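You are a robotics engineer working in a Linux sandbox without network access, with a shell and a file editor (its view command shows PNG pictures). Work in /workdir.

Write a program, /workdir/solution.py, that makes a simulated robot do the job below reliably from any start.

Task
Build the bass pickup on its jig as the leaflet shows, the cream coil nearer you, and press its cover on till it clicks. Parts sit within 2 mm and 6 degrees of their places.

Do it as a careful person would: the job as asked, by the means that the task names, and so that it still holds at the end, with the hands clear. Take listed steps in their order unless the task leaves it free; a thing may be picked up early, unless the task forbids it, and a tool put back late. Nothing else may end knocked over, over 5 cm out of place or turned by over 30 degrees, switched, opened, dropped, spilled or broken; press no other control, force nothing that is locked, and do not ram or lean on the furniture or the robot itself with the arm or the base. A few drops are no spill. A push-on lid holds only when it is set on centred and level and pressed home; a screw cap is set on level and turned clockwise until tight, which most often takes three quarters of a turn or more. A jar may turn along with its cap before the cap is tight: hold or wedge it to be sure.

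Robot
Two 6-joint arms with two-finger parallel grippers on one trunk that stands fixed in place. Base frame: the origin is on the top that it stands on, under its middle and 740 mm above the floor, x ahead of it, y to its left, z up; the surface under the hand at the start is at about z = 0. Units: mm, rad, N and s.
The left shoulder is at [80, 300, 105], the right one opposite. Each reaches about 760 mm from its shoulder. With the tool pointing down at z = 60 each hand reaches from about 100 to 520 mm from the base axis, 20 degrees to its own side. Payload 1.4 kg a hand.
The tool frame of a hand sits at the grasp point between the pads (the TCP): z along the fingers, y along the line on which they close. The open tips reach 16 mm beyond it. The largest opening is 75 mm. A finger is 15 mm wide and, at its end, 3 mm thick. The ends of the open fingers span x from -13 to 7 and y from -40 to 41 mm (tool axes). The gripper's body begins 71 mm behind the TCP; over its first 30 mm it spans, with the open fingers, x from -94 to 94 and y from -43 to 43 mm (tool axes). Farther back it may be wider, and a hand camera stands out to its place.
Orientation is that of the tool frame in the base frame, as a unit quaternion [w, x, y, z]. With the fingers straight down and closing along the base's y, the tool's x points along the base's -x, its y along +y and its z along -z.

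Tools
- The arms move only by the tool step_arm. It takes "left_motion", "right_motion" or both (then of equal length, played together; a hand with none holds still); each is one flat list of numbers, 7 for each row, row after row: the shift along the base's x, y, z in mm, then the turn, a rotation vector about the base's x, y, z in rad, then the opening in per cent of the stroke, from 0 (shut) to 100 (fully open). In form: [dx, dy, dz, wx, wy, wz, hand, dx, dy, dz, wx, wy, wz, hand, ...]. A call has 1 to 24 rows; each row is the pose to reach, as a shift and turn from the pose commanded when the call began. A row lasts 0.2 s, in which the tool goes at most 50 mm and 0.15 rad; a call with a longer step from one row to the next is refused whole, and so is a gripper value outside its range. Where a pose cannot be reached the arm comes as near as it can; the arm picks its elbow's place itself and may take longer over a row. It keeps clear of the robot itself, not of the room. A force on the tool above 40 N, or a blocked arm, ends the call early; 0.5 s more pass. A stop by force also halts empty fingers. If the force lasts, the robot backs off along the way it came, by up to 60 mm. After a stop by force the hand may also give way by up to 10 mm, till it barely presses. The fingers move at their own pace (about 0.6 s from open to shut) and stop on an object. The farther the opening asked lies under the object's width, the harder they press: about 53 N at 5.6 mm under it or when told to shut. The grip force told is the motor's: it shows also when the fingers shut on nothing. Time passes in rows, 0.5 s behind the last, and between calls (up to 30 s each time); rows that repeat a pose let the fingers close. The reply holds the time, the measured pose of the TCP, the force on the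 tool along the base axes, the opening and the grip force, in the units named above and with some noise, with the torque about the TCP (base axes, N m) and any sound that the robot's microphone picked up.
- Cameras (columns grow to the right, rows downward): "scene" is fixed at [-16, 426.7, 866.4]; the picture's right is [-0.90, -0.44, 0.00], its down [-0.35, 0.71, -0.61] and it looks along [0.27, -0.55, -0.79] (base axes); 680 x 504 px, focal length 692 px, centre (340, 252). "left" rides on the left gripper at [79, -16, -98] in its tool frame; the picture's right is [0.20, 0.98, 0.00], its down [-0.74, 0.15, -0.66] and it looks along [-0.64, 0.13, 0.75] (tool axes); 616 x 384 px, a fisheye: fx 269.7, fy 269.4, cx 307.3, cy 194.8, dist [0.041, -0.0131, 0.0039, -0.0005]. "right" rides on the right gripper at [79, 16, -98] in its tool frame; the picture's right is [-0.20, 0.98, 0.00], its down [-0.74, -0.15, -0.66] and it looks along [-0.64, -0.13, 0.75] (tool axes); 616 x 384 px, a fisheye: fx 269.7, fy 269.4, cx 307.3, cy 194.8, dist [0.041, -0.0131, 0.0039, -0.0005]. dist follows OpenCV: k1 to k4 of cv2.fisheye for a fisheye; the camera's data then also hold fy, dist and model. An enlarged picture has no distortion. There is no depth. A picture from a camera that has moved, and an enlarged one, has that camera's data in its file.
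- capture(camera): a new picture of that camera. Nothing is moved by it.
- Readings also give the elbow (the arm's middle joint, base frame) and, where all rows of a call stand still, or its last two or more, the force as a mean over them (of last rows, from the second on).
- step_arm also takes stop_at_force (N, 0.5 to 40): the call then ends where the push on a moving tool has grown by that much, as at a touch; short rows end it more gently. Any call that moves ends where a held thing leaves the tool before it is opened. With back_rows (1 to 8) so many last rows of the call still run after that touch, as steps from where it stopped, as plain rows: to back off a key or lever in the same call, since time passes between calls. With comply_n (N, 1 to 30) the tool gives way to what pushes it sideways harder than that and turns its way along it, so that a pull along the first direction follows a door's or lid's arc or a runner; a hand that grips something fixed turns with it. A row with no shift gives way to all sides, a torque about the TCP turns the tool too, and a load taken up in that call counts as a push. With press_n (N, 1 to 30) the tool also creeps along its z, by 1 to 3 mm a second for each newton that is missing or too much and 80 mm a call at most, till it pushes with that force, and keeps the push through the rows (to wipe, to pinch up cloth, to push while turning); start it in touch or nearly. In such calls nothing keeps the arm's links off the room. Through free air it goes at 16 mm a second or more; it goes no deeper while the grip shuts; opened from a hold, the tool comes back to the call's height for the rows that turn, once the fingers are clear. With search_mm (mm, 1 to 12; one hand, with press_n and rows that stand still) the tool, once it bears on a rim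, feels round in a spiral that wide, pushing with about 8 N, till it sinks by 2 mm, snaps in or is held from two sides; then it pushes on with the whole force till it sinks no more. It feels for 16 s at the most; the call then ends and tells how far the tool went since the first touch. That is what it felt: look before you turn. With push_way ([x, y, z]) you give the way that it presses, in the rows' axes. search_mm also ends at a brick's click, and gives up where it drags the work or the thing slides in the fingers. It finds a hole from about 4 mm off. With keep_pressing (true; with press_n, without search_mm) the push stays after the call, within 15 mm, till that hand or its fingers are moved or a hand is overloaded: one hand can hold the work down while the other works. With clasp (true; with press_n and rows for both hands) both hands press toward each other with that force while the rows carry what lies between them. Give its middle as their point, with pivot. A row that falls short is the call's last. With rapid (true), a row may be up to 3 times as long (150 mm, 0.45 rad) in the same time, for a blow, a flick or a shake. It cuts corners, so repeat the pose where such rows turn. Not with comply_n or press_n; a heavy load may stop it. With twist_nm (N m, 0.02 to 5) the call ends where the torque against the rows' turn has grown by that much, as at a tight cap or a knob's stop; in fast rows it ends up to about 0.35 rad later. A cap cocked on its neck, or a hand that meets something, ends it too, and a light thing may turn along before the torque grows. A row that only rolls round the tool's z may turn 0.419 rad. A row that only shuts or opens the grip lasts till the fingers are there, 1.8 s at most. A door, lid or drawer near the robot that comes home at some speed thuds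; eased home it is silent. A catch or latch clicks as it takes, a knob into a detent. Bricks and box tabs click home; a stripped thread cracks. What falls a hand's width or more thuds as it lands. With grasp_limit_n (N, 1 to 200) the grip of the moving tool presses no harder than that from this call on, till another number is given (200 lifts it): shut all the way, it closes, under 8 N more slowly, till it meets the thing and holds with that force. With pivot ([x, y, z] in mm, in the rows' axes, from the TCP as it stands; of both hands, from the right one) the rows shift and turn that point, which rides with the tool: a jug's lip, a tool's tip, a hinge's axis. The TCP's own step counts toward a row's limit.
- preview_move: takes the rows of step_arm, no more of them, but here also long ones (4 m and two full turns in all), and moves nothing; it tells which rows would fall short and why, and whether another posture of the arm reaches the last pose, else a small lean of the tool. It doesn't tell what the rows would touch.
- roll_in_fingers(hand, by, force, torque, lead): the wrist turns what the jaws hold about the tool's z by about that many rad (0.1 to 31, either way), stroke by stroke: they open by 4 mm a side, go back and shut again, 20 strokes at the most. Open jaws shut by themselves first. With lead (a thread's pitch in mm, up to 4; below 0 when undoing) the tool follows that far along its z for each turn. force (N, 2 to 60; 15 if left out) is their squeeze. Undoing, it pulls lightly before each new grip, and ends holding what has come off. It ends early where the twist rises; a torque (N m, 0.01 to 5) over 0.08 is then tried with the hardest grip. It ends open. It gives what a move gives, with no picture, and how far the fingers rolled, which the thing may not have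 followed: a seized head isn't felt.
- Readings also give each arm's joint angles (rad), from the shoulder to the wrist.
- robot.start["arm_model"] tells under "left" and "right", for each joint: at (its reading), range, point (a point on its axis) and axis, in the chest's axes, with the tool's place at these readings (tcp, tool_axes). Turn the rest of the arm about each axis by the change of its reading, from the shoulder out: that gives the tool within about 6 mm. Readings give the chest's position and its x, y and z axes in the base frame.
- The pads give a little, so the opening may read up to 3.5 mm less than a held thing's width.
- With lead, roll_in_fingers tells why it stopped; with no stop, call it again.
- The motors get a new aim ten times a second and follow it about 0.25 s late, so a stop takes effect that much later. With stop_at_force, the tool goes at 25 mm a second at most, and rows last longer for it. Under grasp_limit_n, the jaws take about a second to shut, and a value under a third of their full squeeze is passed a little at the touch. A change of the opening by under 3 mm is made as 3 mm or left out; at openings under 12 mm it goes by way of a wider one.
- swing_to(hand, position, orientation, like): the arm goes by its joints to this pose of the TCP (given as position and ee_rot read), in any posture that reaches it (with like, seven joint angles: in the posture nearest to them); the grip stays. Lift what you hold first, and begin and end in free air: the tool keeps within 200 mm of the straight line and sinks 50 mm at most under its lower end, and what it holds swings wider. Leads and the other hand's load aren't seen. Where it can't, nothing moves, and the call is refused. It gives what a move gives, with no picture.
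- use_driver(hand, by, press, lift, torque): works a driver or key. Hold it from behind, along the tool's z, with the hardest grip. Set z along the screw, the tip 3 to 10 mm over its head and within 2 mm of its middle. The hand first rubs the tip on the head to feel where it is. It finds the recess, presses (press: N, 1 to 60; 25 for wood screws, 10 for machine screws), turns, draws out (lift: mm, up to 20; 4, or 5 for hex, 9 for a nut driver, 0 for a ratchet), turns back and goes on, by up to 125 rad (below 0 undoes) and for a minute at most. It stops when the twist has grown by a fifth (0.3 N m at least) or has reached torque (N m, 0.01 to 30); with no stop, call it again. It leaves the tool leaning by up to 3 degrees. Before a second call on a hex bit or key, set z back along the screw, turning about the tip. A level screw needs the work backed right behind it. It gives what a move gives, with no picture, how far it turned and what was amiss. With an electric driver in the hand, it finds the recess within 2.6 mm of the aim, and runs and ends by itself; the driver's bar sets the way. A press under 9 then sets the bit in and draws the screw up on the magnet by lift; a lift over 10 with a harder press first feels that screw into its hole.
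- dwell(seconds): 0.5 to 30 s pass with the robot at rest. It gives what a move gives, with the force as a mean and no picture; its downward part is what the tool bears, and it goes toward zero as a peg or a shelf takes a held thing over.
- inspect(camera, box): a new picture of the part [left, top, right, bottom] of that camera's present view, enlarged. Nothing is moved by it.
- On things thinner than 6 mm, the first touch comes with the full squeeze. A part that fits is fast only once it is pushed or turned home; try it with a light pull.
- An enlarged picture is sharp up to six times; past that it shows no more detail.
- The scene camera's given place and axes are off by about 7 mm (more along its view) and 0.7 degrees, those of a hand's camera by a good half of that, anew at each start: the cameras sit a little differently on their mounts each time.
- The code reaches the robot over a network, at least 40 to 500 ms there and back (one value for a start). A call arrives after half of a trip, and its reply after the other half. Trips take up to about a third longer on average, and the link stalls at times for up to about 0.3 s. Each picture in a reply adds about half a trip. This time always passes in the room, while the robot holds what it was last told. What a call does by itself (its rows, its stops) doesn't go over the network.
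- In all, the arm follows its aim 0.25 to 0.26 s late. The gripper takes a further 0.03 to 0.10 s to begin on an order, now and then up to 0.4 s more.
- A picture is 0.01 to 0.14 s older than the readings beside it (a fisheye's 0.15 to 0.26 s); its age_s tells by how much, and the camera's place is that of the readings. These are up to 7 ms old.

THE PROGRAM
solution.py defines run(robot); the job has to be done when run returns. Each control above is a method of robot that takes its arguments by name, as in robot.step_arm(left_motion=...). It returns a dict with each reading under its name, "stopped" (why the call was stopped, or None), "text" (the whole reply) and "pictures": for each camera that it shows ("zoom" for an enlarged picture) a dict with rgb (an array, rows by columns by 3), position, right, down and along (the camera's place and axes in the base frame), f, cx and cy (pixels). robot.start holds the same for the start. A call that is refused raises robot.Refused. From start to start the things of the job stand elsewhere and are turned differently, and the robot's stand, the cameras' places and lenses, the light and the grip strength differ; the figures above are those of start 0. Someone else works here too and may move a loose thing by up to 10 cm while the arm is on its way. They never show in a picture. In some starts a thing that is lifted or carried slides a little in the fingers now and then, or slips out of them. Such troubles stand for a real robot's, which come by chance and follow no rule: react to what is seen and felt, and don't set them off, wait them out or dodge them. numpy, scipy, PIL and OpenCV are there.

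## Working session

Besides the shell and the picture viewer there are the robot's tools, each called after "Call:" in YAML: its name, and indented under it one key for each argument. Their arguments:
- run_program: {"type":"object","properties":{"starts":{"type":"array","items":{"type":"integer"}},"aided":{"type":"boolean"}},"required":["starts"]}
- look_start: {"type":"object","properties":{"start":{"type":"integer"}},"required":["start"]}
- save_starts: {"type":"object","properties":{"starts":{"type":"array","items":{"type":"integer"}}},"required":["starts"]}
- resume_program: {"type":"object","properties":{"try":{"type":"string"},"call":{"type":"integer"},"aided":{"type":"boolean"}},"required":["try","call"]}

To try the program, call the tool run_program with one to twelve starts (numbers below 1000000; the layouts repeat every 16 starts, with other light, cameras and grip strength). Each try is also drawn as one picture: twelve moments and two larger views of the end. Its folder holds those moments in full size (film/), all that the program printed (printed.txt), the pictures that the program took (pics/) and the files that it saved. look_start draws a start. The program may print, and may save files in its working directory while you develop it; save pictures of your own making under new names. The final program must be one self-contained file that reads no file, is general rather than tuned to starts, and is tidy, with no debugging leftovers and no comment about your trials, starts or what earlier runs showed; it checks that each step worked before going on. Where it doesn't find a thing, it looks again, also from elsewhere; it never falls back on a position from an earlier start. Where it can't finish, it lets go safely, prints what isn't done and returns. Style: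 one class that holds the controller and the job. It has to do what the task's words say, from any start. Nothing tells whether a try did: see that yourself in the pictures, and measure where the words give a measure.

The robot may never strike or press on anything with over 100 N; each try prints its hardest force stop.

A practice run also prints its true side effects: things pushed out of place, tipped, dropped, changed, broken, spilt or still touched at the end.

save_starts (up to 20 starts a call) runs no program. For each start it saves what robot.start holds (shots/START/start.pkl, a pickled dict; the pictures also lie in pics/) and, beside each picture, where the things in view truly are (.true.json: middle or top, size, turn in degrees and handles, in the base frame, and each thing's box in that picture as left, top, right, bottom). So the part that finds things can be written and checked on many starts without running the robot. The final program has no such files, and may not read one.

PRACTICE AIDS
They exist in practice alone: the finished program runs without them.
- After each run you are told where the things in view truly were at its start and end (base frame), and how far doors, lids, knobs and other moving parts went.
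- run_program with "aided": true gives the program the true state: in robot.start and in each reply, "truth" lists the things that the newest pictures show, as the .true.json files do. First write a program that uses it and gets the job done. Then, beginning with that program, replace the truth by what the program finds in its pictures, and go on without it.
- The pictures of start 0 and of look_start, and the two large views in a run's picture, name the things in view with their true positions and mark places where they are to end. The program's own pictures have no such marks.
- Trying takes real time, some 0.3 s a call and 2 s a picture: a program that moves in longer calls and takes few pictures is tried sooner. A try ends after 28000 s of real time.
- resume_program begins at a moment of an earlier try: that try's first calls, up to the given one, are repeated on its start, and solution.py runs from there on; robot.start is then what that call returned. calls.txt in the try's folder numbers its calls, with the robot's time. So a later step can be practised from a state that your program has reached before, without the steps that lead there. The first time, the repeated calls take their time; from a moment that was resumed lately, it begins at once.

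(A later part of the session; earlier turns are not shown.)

```bash
cd /workdir && cat solution.py | sed -n 1,1000p
```

```text
"""Builds the bass pickup on its jig with the right arm, guided by the hand camera.

Lengths are in mm and poses are 4 x 4 matrices. A part's frame lies in the middle of its
underside with x along it. The hand frame has the tool's axes and lies at the fingers' end.
"""
from functools import lru_cache
from itertools import product
from types import SimpleNamespace as Record

import cv2
import numpy as np
from scipy import fft
from scipy.optimize import least_squares
from scipy.spatial.transform import Rotation

cv2.setNumThreads(1)
norm = np.linalg.norm


# ---------------------------------------------------------------------------- geometry

def expm(vector):
    return cv2.Rodrigues(np.asarray(vector, float))[0]


def logm(R):
    sine = np.array([R[2, 1] - R[1, 2], R[0, 2] - R[2, 0], R[1, 0] - R[0, 1]]) / 2
    angle = np.arctan2(norm(sine), (np.trace(R) - 1) / 2)
    if angle > 3.1:
        return cv2.Rodrigues(np.ascontiguousarray(R))[0].ravel()
    return sine / np.sinc(angle / np.pi)


def frame(R=np.eye(3), p=(0, 0, 0)):
    M = np.eye(4)
    M[:3, :3], M[:3, 3] = R, p
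    return M


def shift(x=0.0, y=0.0, z=0.0):
    return frame(p=(x, y, z))


def turn(yaw=0.0, pitch=0.0, roll=0.0):
    """A rotation about z, the new y and the new x, in degrees."""
    a = np.radians([yaw, pitch, roll])
    return frame(expm([0, 0, a[0]]) @ expm([0, a[1], 0]) @ expm([a[2], 0, 0]))


def inv(M):
    return frame(M[:3, :3].T, -M[:3, :3].T @ M[:3, 3])


def apply(M, points):
    return np.asarray(points, float) @ M[:3, :3].T + M[:3, 3]


def nudge(M, d):
    """M moved by a shift and a rotation vector in its own axes."""
    return M @ frame(expm(d[3:]), d[:3])


def offset(A, B):
    """The nudge that takes A to B."""
    D = inv(A) @ B
    return np.r_[D[:3, 3], logm(D[:3, :3])]


def squared(axes):
    """The rotation nearest to three rounded axes."""
    U, _, V = np.linalg.svd(np.array(axes, float).T)
    return U @ V


def heading(M):
    return np.degrees(np.arctan2(M[1, 0], M[0, 0]))


def lean(M):
    return np.degrees(np.arccos(np.clip(M[2, 2], -1, 1)))


def lies(M):
    return lean(M) > 45


def steepness(hand):
    """A cost for a hand that does not point straight down."""
    return ((180 - lean(hand)) / 16) ** 2


def same_place(A, B, slack=1):
    return norm(offset(A, B) * [1, 1, 1, 40, 40, 40]) < 6 * slack


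def spread(xy, z, tilt, yaw):
    """Standard deviations of a pose from mm and degrees."""
    return np.r_[xy, xy, z, np.radians([tilt, tilt, yaw])]


def corners(x, y, low, high):
    return np.array(list(product((-x, x), (-y, y), (low, high))), float)


# ------------------------------------------------------------------------- edge models
# A row holds a point, the edge's direction, the normal of the wall at it, and its kind:
# a TOP edge shows from everywhere above, a FOOT edge only where its wall faces the camera.

TOP, FOOT = 0, 1
POLE_PLACES = (-28.5, -9.5, 9.5, 28.5)
ROW = 11.5
SHEET = 2.1
JIG = 18


def outline(points, normals, z, kind):
    zero = np.zeros(len(points))
    return np.c_[points, zero + z, -normals[:, 1], normals[:, 0], zero, normals, zero, zero + kind]


def ring(x, y, radius, z, count, kind=TOP):
    a = (np.arange(count) + 0.5) * 2 * np.pi / count
    normals = np.c_[np.cos(a), np.sin(a)]
    return outline(normals * radius + [x, y], normals, z, kind)


def line(a, b, z, count, kind=TOP):
    along = np.subtract(b, a)
    points = a + np.outer((np.arange(count) + 0.5) / count, along)
    return outline(points, np.tile([along[1], -along[0]], (count, 1)) / norm(along), z, kind)


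def rounded(x, y, radius, z, counts, kind=TOP):
    """A rectangle with round corners; counts are for a long side, a short side and a corner."""
    arcs = ring(0, 0, radius, z, 4 * counts[2], kind) if counts[2] else np.zeros((0, 10))
    arcs[:, :2] += np.sign(arcs[:, :2]) * [x - radius, y - radius]
    rows = [arcs]
    for s in (1, -1):
        rows.append(line((s * (radius - x), -s * y), (s * (x - radius), -s * y), z, counts[0], kind))
        if counts[1]:
            rows.append(line((s * x, s * (radius - y)), (s * x, s * (y - radius)), z, counts[1], kind))
    return np.vstack(rows)


def strut(a, b, count):
    """An edge of any direction."""
    along = np.subtract(b, a)
    points = a + np.outer(np.linspace(0.1, 0.9, count), along)
    return np.c_[points, np.tile(along / norm(along), (count, 1)), np.zeros((count, 4))]


def carried(M, edges):
    R = M[:3, :3].T
    return np.c_[apply(M, edges[:, :3]), edges[:, 3:6] @ R, edges[:, 6:9] @ R, edges[:, 9]]


def jig_edges():
    screws = [ring(x, y, 3.97, JIG + 0.9, 16) for x in (-66, 66) for y in (-36, 36)]
    return np.vstack([rounded(74.75, 44.75, 4, JIG, (36, 22, 0))] + screws)


def plate_edges():
    rows = [rounded(49, 27.1, 3, SHEET, (30, 0, 2)), rounded(62, 7, 4, SHEET, (1, 0, 3))[:12]]
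    for s in (1, -1):
        for a, b, count in (((49, -24), (49, -7.5), 6), ((49, 7.5), (49, 24), 6), ((49.5, -7), (58, -7), 4),
                            ((58, 7), (49.5, 7), 4), ((62, -3), (62, 3), 3)):
            rows.append(line(s * np.array(a), s * np.array(b), SHEET, count))
    top = np.vstack(rows)
    foot = top.copy()
    foot[:, 2], foot[:, 9] = 0, FOOT
    return np.vstack([top, foot, ring(-56, 0, 2.4, SHEET, 14), ring(56, 0, 2.4, SHEET, 14)])


def coil_edges():
    rims = [rounded(44.15, 11.05, 11.05, z, (24, 0, 6), kind) for z, kind in ((13, TOP), (11.5, FOOT), (0, FOOT))]
    return np.vstack(rims + [ring(x, 0, 4.95, 13, 20) for x in POLE_PLACES]
                     + [ring(x, 0, 1.7, 13, 12) for x in (-39.15, 39.15)])


def cover_edges():
    rims = [rounded(48, 26, 4, z, (30, 16, 3), kind) for z, kind in ((22, TOP), (0, FOOT))]
    return np.vstack(rims + [ring(x, y, 5.62, 22, 16) for x in POLE_PLACES for y in (-ROW, ROW)])


def bar_edges(half_width, top):
    return np.vstack([rounded(34, half_width, 0.6, z, (20, 10, 0), kind) for z, kind in ((top, TOP), (0, FOOT))])


def tipped_coil_edges():
    """A coil that stands on the rims of its flanges."""
    outer, inner = (rounded(44.15, 11.05, 11.05, z, (20, 0, 3)) for z in (6.5, 5))
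    face = np.vstack([outer[outer[:, 7] < 0]] + [ring(x, 0, 4.95, 6.5, 8) for x in POLE_PLACES])
    face[:, 9] = FOOT
    flange = np.vstack([outer[outer[:, 7] > 0], inner[inner[:, 7] > 0], face])
    flange[:, 6:9] = (0, 0, 1)
    half = np.vstack([carried(shift(z=11) @ turn(0, 0, 90), flange), line((43, -5), (43, 5), 14, 8)])
    return np.vstack([half, carried(turn(180), half)])


def pole_edges(eye):
    """A pole as it shows from this point of its own frame. Its mirroring shaft counts for little."""
    bearing = np.arctan2(eye[1], eye[0])
    half = np.arccos(min(4.75 / max(norm(eye[:2]), 1e-6), 1))
    sides = [4.75 * np.array([np.cos(a), np.sin(a)]) for a in (bearing - half, bearing + half)]
    faint, clear = [strut(np.r_[side, 0], np.r_[side, 24], 12) for side in sides], []
    for face, rim, in_view in ((24, 23.05, eye[2] > 24), (0, 0.95, eye[2] < 0)):
        near = ring(0, 0, 4.75, rim, 24)
        (clear if in_view else faint).append(near[near[:, 6:8] @ eye[:2] > 0])
        if in_view:
            clear.append(ring(0, 0, 3.85, face, 24))
    faint = np.vstack(faint)
    faint[:, 6:9], faint[:, 9] = eye / norm(eye), FOOT
    return np.vstack([faint] + clear)


def finger_edges(gap):
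    """The fingers' edges that the hand camera sees, in the hand frame."""
    inner, outer, knee, root, rear, heel, back = np.array([
        (5.43, -0.03, -1.96), (5.67, 2.77, -0.84), (5.93, 7.65, -29.06), (6.3, 26.72, -75.12),
        (-5.18, 0.08, -1.64), (-17.75, 0.09, -15.49), (-34.17, 1.2, -33.59)])
    fingers = []
    for side, least_gap in ((-1, 10), (1, 70)):
        rows = [strut(outer, knee, 16), strut(knee, knee + 0.75 * (root - knee), 14),
                strut(0.8 * inner + 0.2 * outer, 0.2 * inner + 0.8 * outer, 2)]
        if gap > least_gap:
            rows += [strut(inner, rear, 6), strut(rear, heel, 8), strut(heel, back, 12)]
        rows = np.vstack(rows)
        rows[:, 1] += gap / 2
        rows[:, [1, 4]] *= side
        fingers.append(rows)
    return np.vstack(fingers)


# ------------------------------------------------------------------------------ solids
# A block is an upright box with rounded sides: its middle, its half sizes and the radius.

def block(x, y, top, radius=0.0, at=(0, 0)):
    return [*at, top / 2, x, y, top / 2, radius]


BARS = ("magnet", "spacer")


def new_thing(kind, pose):
    return Record(kind=kind, pose=pose, built=False, rating=0, misses=0, grasp=None)


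def plain(kind):
    """The name of a kind of part, however it lies or is held."""
    return kind.replace(TIPPED, "").replace(BY_POSTS, "")


def centre(part):
    return apply(part.pose, KINDS[part.kind].blocks[0][:3])


def same_part(one, other):
    return plain(one.kind) == plain(other.kind) and norm((centre(one) - centre(other)) * [1, 1, 0.6]) < 8


def distinct(parts):
    """The likeliest find at each place, the best first."""
    parts = sorted(parts, key=lambda part: -part.rating)
    return [part for k, part in enumerate(parts) if not any(same_part(part, other) for other in parts[:k])]


def span(part, grasp):
    """How wide a part is between fingers that hold it in this way."""
    kind, axis = KINDS[part.kind], np.abs(grasp[1, :3]).argmax()
    return kind.width if axis == 1 else 2 * kind.blocks[0][3 + axis]


def distances(thing, points):
    """How far each point lies outside a thing; negative inside."""
    blocks = np.array(KINDS[thing.kind].blocks)
    over = np.abs(apply(inv(thing.pose), points)[..., None, :] - blocks[:, :3]) - blocks[:, 3:6]
    flat = over[..., :2] + blocks[:, 6:]
    flat = norm(np.maximum(flat, 0), axis=-1) + np.minimum(flat.max(-1), 0) - blocks[:, 6]
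    return np.maximum(flat, over[..., 2]).min(-1)


def hidden_by(thing, eye, points):
    """Which points a thing hides from the eye, or nearly so."""
    rays = (eye - points) / norm(eye - points, axis=1, keepdims=True)
    samples = points[:, None] + rays[:, None] * np.arange(2, 80, 2.5)[:, None]
    return (distances(thing, samples + [0, 0, 0.6]) < 0.6).any(1)


# The height, the span in x and the thickness of a finger, from its end upward.
FINGER = np.array([(0, -5.5, 5.8, 2.8), (-29, -30, 6, 7.7), (-56, -60, 6.3, 19), (-70, -97, 7, 27), (-82, -97, 8, 28)])


def hand_bodies(gap):
    """Convex pieces of the hand that may show in its camera."""
    bodies = [np.array(list(product((-92, 9), (-45, 45), (-75, -100))), float)]
    for side in (-1, 1):
        cuts = [[(x, side * (gap / 2 + y), z) for x in (rear, front) for y in (0, thick)]
                for z, rear, front, thick in FINGER]
        bodies += [np.array(a + b) for a, b in zip(cuts, cuts[1:])]
    return bodies


@lru_cache
def hand_cloud(gap):
    """Points on the fingers, the gripper's body, the camera and the wrist."""
    points = []
    for z in np.r_[0:-12:-3, -12:-45:-6, -45:-71:-12.5]:
        rear, front, thick = (np.interp(-z, -FINGER[:, 0], FINGER[:, k]) for k in (1, 2, 3))
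        xs = np.linspace(rear, front, int((front - rear) / (4 - z / 8)) + 2)
        points += [(x, side * (gap / 2 + y), z) for x in xs for y in (0, thick) for side in (-1, 1)]
    points += product(np.linspace(-97, 8, 6), np.linspace(-44, 44, 5), (-78, -117))
    points += product((70, 86, 102), (0, 16, 32), (-101, -133))
    points += product((-80, -44, -8), (-36, 36), (-170, -230))
    return np.array(points)


def beads(a, b, radius, count=8):
    """A capsule as a row of spheres."""
    return np.c_[np.linspace(a, b, count), np.full(count, radius)]


# What the robot keeps apart: its right shoulder and its trunk, and its hand with the fingers shut.
BODY = np.vstack([beads((68, -377, 49), (68, -223, 49), 22, 16), beads((60, -300, 96), (60, -300, 158), 56),
                  beads((0, 0, 0), (0, 0, 34), 41), beads((-4, 0, 86), (-92, 0, 257), 25, 16)])
HAND = np.vstack([beads((-2, -2, -21), (-85, 16, -91), 26), beads((-2, 2, -21), (-85, -16, -91), 26),
                  beads((-52, 0, -107), (-16, 0, -107), 53), beads((95, 19, -83), (94, 35, -113), 0)])


def crowding(hand, gap):
    """A cost for a hand that the robot may not let so near its body."""
    points = apply(hand, HAND[:, :3] + np.outer(np.repeat([1, -1, 0, 0], 8), [0, gap / 2, 0]))
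    room = norm(points[:, None] - BODY[:, :3], axis=2) - HAND[:, 3:] - BODY[:, 3]
    return max(15 - room.min(), 0) ** 2 / 5


def lifted(hand, height):
    """A pose this much above another; it lies aslant, along the fingers' faces, where the robot's body overhangs."""
    ways = [slope * np.cross(hand[:3, 1], (0, 0, 1)) + (0, 0, 1) for slope in (0, -0.5, 0.5, -1, 1, -1.5, 1.5)]
    way = min(ways, key=lambda way: 10 * norm(way) + sum(crowding(shift(*h * way) @ hand, 25) for h in (12, 24, 36)))
    return shift(*height * way) @ hand


# ------------------------------------------------------------------------------- parts
# top: the height of its upper face. level: where that face is looked for. face: points on it.
# tint: bounds of its brightness, green to red, blue to green and purple to green, against the jig's wood.
# grip: the height that the fingers' end goes down to. band: how far under and over that they may end.
# holds: where along it the fingers may take it, and at what cost. squeeze: the grip's force in N.
# lead: how far above its seat it meets what guides it. caught: under which height it is in that guide.
# drop: from how high it may be let go. proud: how high it may be felt to stand when it is home.

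DARK = ((0.12, 1.1, 1.22, 0.98), (0.95, 1.5, 1.75, 2))
PALE = ((0.7, 1.05, 0.95, 0), (2, 1.35, 1.27, 2))
COPPER = ((0.3, 0.4, 0.3, 0), (2.5, 1.25, 1.25, 2))
TIPPED, BY_POSTS = " on its side", " with its posts for a handle"


def patch(xs, ys, z):
    return np.array(list(product(xs, ys, [z])), float)


def near_middle(leeway):
    return [(along, (along / leeway) ** 2) for along in range(-27, 28, 9)]


def variant(kind, **changes):
    return Record(**{**vars(kind), **changes})


def bar(width, top, grip, count, tint):
    return Record(edges=bar_edges(width / 2, top), blocks=[block(34, width / 2, top)], count=count, width=width,
                  top=top, level=15 + top, face=patch(range(-28, 29, 4), [0], top), tint=tint, grip=grip,
                  band=(0.6, 1.1), holds=near_middle(12), squeeze=35, lead=2, caught=0.8, drop=0.4, proud=1)


def coil(grip, band, tint):
    return Record(edges=coil_edges(), blocks=[block(44.1, 11, 13, 11)], count=1, width=22,
                  top=13, level=13, face=patch(range(-36, 37, 6), (-8, 8), 13), tint=tint,
                  grip=grip, band=band, holds=near_middle(12), squeeze=35, lead=6, caught=4.9, drop=4.2, proud=1.2)


def tipped_coil():
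    return Record(edges=tipped_coil_edges(), blocks=[block(44.1, 6.5, 22)], count=1, width=13,
                  top=22, level=22, face=patch(range(-30, 31, 5), (-2, 2), 21.5), tint=COPPER,
                  grip=14, band=(2, 2), holds=near_middle(12), squeeze=35)
< truncated lines 385-703 >
        chest = np.array(robot.start["chest position"])
        self.zero, self.limits = np.array(model["at"])[JOINTS], np.array(model["range"])[JOINTS]
        self.pivots = np.array(model["point"])[JOINTS] + chest
        self.axes = np.array([axis / norm(axis) for axis in np.array(model["axis"])[JOINTS]])
        self.rest = frame(squared(model["tool_axes"]), model["tcp"] + chest) @ TIP
        self.shoulder = shift(*self.pivots[0, :2])
        self.errors = np.zeros(6)
        self.opening = 75.0
        self.held = None
        self.jig = None
        self.views = []
        self.wood = None
        self.first = None
        self.lost = []
        self.tried = []
        self.clicked = False
        self.borders = []
        self.body = [new_thing("trunk", np.eye(4)), new_thing("shoulder", self.shoulder)]
        self.things = [new_thing("bench", shift(z=-50))] + self.body
        self.take_in(robot.start)
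        self.mount = inv(self.hand) @ make_view(robot.start["pictures"]["right"]).camera

    # ------------------------------------------------------------------ kinematics

    def chain(self, q):
        """The hand's pose, and the points and directions of the joints' axes."""
        M, pivots, axes = np.eye(4), [], []
        for pivot, axis, angle in zip(self.pivots, self.axes, q - self.zero):
            pivots.append(apply(M, pivot))
            axes.append(M[:3, :3] @ axis)
            R = expm(axis * angle)
            M = M @ frame(R, pivot - R @ pivot)
        return M @ self.rest, np.array(pivots), np.array(axes)

    def pose_at(self, q):
        return self.chain(q)[0]

    def solve(self, pose, q=None):
        """The joints that bring the hand to a pose, or nearest to it."""
        if q is None:
            out = pose[:2, 3] - self.shoulder[:2, 3]
            bearing = np.arctan2(out[1], out[0])
            yaw = (np.arctan2(-pose[0, 1], pose[1, 1]) - bearing + np.pi) % (2 * np.pi) - np.pi
            q = self.zero + np.r_[bearing * self.axes[0, 2], 0, 0, 0, 0, yaw * self.axes[5, 2]]
        for _ in range(25):
            M, pivots, axes = self.chain(q)
            miss = np.r_[pose[:3, 3] - M[:3, 3], 200 * logm(pose[:3, :3] @ M[:3, :3].T)]
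            if np.abs(miss).max() < 0.002:
                break
            J = np.vstack([np.cross(axes, M[:3, 3] - pivots).T, 200 * axes.T])
            step = np.linalg.solve(J.T @ J + np.eye(6), J.T @ miss)
            q = q + step * min(1, 0.4 / np.abs(step).max())
        return q

    def within_reach(self, pose, margin=0.05):
        q = self.solve(pose)
        M, pivots, _ = self.chain(q)
        slack = norm(np.diff(pivots[1:4], axis=0), axis=1).sum() - norm(pivots[3] - pivots[1])
        room = np.ptp(self.limits, axis=1) / 2 - np.abs(q - self.errors - self.limits.mean(1))
        return norm(offset(M, pose)) < 0.01 and slack > 160 * margin and room.min() > margin and room[5] > 0.12

    def raised(self, hand, height):
        """A pose this much above another, drawn back toward the shoulder where the arm is too short."""
        inward = self.shoulder[:2, 3] - hand[:2, 3]
        poses = (shift(*slope * height * inward / norm(inward)) @ lifted(hand, height) for slope in (0, 0.3, 0.6, 1))
        return next((pose for pose in poses if self.within_reach(pose, 0.02)), None)

    # ---------------------------------------------------------------------- motion

    def take_in(self, reply):
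        """Works out from a reply where the joints and the hand are."""
        self.reading = reply
        w, *xyz = reply["right_ee_rot"]
        read = frame(Rotation.from_quat([*xyz, w]).as_matrix(), reply["right_position"]) @ TIP
        self.q = self.solve(read, np.array(reply["right_joint angles"])[JOINTS])
        self.hand = self.pose_at(self.q + self.errors)
        self.gap = reply["right_opening"]
        if self.held:
            self.held.pose = self.hand @ self.held.grasp

    def rows(self, start, poses):
        """Poses of the hand as the rows of a call that begins at `start`; their turn may go on past a half turn."""
        start, *poses = [pose @ inv(TIP) for pose in [start] + poses]
        rows, spin = [], np.zeros(3)
        for pose in poses:
            least = logm(pose[:3, :3] @ start[:3, :3].T)
            spin = min((least, least * (1 - 2 * np.pi / max(norm(least), 1))), key=lambda other: norm(other - spin))
            rows += [*pose[:3, 3] - start[:3, 3], *spin, self.opening / 0.75]
        return np.array(rows).tolist()

    def play(self, poses, **options):
        """Runs through poses as the arm reads them; tells whether nothing stopped it."""
        poses = [self.pose_at(self.q)] + poses
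        for k in range(0, len(poses) - 1, 24):
            self.take_in(self.robot.step_arm(right_motion=self.rows(poses[k], poses[k + 1:k + 25]), **options))
            self.clicked |= any(sound in self.reading["text"] for sound in ("snap", "click"))
            self.check_grip()
            if self.reading["stopped"] or "out of reach" in self.reading["text"]:
                return False
        return True

    def check_grip(self):
        part = self.held
        if part and (self.gap < span(part, part.grasp) - 4.2 or "left the tool" in self.reading["text"]):
            self.held = None
            self.lose(part)
            for other in self.parts(part.kind):
                other.rating = 0
            raise self.Setback(f"the {part.kind} slipped out of the fingers")

    def off_stops(self, q):
        """These readings with the wrist eased off its stops, from which the arm refuses to move on."""
        eased = np.r_[q[:3], np.clip(q, *(self.limits + [0.012, -0.012]).T)[3:]]
        if np.any(eased != q):
            M, pivots, axes = self.chain(eased)
            J = np.cross(axes[:3], M[:3, 3] - pivots[:3]).T
            eased[:3] += np.linalg.solve(J.T @ J + 100 * np.eye(3), J.T @ (self.pose_at(q)[:3, 3] - M[:3, 3]))
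        return eased

    def as_read(self, pose):
        return self.off_stops(self.solve(pose) - self.errors)

    def glide(self, pose, pace=25, shake=False, **options):
        """Moves the hand along a straight line, `pace` mm to a row."""
        q = self.as_read(pose)
        start = self.pose_at(self.off_stops(self.q))
        way = offset(start, self.pose_at(q))
        count = int(max(norm(way[:3]) / pace, norm(way[3:]) / 0.1)) + 1
        poses = [nudge(start, way * k / count) for k in range(1, count + 1)]
        if shake:
            poses += [self.pose_at(self.off_stops(q + row)) for row in SHAKE]
        return self.play(poses + poses[-1:], **options)

    def bear_down(self, force, moves=(np.eye(4),) * 8):
        """Pushes down while the hand runs through these moves in its own frame."""
        start = self.hand
        self.play([self.pose_at(self.as_read(start @ move)) for move in moves], press_n=force, push_way=[0, 0, -1])

    def touch_down(self, force=3):
        """Lets the hand sink till it bears on something; gives the level at which it just touches."""
        for _ in range(5):
            before = self.hand[2, 3]
            self.bear_down(force)
            if abs(self.hand[2, 3] - before) < 0.3:
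                break
        return self.hand[2, 3] + GIVE * self.reading["right_wrist_force"][2]

    def swing(self, *stations):
        """Moves through joint readings, all joints together."""
        poses = []
        for a, b in zip((self.q,) + stations, stations):
            fine = [self.pose_at(q) for q in np.linspace(a, b, 13)]
            ways = [offset(A, B) for A, B in zip(fine, fine[1:])]
            count = int(12 * max(max(norm(way[:3]) / 38, norm(way[3:]) / 0.13) for way in ways)) + 1
            poses += [self.pose_at(self.off_stops(q)) for q in np.linspace(a, b, count + 1)[1:]]
        return self.play(poses + poses[-1:])

    def rise(self):
        """Lifts the hand, and what it holds, above everything on the bench."""
        missing = CRUISE - apply(self.hand, self.cloud())[:, 2].min()
        if missing > 4:
            heights = [h for h in np.linspace(missing, 0, 6)[:-1] if self.within_reach(lifted(self.hand, h), 0.015)]
            height = max(heights, default=missing / 5)
            self.glide(lifted(self.hand, height), 14)
            rest = self.raised(self.hand, missing - height) if missing - height > 4 else None
            if rest is not None:
                self.glide(rest, 14)

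    def sweep(self, stations):
        """Joint readings along a way from the present ones, and the hand's points at each."""
        path = np.vstack([np.linspace(a, b, 8)[1:] for a, b in zip((self.q,) + stations, stations)])
        cloud = self.cloud()[::3]
        return path, np.array([apply(self.pose_at(q + self.errors), cloud) for q in path])

    def tucked(self, q):
        """These readings with the hand drawn in to the shoulder, where it passes the trunk at any bearing."""
        return np.r_[q[0], self.solve(self.shoulder @ shift(135, 0, 90) @ DOWN)[1:5], q[5]]

    def ways(self, pose):
        """Ways for the joints to a pose: those that keep clearest of things, and one past the shoulder."""
        goal, groups, ways = self.as_read(pose), np.array([0, 1, 1, 1, 1, 2]), []
        higher = [self.raised(end, 70) for end in (self.hand, pose)]
        ends = [(self.q, goal, 0)]
        if all(end is not None for end in higher):
            ends.append((*map(self.as_read, higher), 8))
        for (a, b, detour), first in product(ends, list(product((False, True), repeat=3))[:-1]):
            stations = (self.q, a, np.where(np.array(first)[groups], b, a), b, goal)
            stations = tuple(q for before, q in zip(stations, stations[1:]) if norm(q - before) > 0) or (goal,)
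            points = self.sweep(stations)[1]
            lack = np.maximum(15 - np.minimum(self.clearance(points, self.held), self.headroom(points)).min(1), 0)
            ways.append((lack.max() + lack.mean() + detour + 4 * any(first), stations))
        ways = [stations for _, stations in sorted(ways, key=lambda way: way[0])]
        return ways[:2] + [(self.tucked(self.q), self.tucked(goal), goal)]

    def near_body(self, path):
        points = np.array([apply(self.pose_at(q + self.errors), hand_cloud(75)) for q in path])
        return min(distances(thing, points).min() for thing in self.body) < 35

    def permits(self, stations):
        """Whether the robot would go this way; it is asked where the hand comes near its body."""
        path = self.sweep(stations)[0]
        if not self.near_body(path):
            return True
        rows = self.rows(self.pose_at(self.q), [self.pose_at(q) for q in path[::-1][::len(path) // 24 + 1][::-1]])
        verdict = self.robot.preview_move(right_motion=rows)["text"]
        return "short" not in verdict

    def route(self, pose, onward=()):
        """A way to a pose that the robot permits, and from there on through further readings; or None."""
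        return next((way for way in self.ways(pose) if self.permits(way + onward)), None)

    def travel(self, pose):
        """Goes to a pose in free air."""
        self.rise()
        for _ in range(2):
            way = self.route(pose)
            if way is None:
                self.swing(self.tucked(self.q))
            elif self.swing(*way) or norm(self.hand[:3, 3] - pose[:3, 3]) < 20:
                return
        raise self.Setback("the hand did not get where it was sent")

    def set_opening(self, width, **options):
        self.opening = float(np.clip(width, 0, 75))
        self.play([self.pose_at(self.off_stops(self.q))] * 2, **options)

    def park_left_arm(self):
        way = np.r_[np.subtract([280, 430, 150], self.reading["left_position"]), 0, 0, 0.5]
        rows = [np.r_[way * k / 6, 100] for k in range(1, 7)]
        self.take_in(self.robot.step_arm(left_motion=np.concatenate(rows).tolist()))

    # --------------------------------------------------------------------- the map

    def cloud(self):
        """Points of the hand and of what it holds."""
        points = hand_cloud(self.gap)
        if self.held:
            x, y, z = KINDS[self.held.kind].blocks[0][3:6]
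            points = np.vstack([np.repeat(apply(self.held.grasp, corners(x, y, 0, 2 * z)), 3, axis=0), points])
        return points

    def clearance(self, points, but=None):
        """How far each point lies from the nearest thing other than `but`."""
        return np.min([distances(thing, points) for thing in self.things if thing is not but], axis=0)

    def inland(self, points, ahead=0, beside=0):
        """How far points lie inside the bench's borders, with some room added beyond each."""
        rooms = [distance - points @ normal + (ahead if normal[0] > 0.7 else beside)
                 for normal, distance in self.borders]
        return np.min(rooms + [np.full(points.shape[:-1], 1000)], axis=0)

    def headroom(self, points):
        """How far points lie from what may stand beyond the borders: a leaning leaflet ahead, bottles at the side."""
        z = points[..., 2]
        return self.inland(points, 0.6 * z, 33 + 3 * np.maximum(z - 95, 0))

    def parts(self, kind, built=False):
        return [thing for thing in self.things if plain(thing.kind) == plain(kind) and thing.built == built]

    def forget(self, part):
        self.things = [thing for thing in self.things if thing is not part]

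    def lose(self, part):
        """Strikes a part off the map and remembers where it was thought to be."""
        self.forget(part)
        self.lost.append(new_thing(part.kind, part.pose))

    def was_lost(self, kind):
        return any(plain(part.kind) == kind for part in self.lost)

    # ---------------------------------------------------------------------- seeing

    def look(self, box=WIDE):
        view = make_view(self.robot.inspect(camera="right", box=box)["pictures"]["zoom"])
        view.q, view.gap = self.q, self.gap
        self.set_camera(view)
        return view

    def set_camera(self, view):
        """Gives a view its camera's pose, and masks the hand out of it."""
        hand = self.pose_at(view.q + self.errors)
        view.camera, view.mask = hand @ self.mount, np.zeros_like(view.mask)
        view.mask = masked(view, [apply(hand, body) for body in hand_bodies(view.gap)])

    def open_edges(self, view, part):
        """The edges of a part that no other thing hides in a view."""
        eye = view.camera[:3, 3]
        edges = pole_edges(apply(inv(part.pose), eye)) if part.kind == "pole" else KINDS[part.kind].edges
        for thing in self.things:
            if thing is not part and norm(thing.pose[:2, 3] - part.pose[:2, 3]) < 220 and thing.kind != "bench":
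                edges = edges[~hidden_by(thing, eye, apply(part.pose, edges[:, :3]))]
        return edges

    def fit(self, view, part, sigma, reach=4, moved=np.eye(4)):
        fit = fit_edges(view, part.pose @ moved, self.open_edges(view, part), sigma, reach=reach)
        return fit
```

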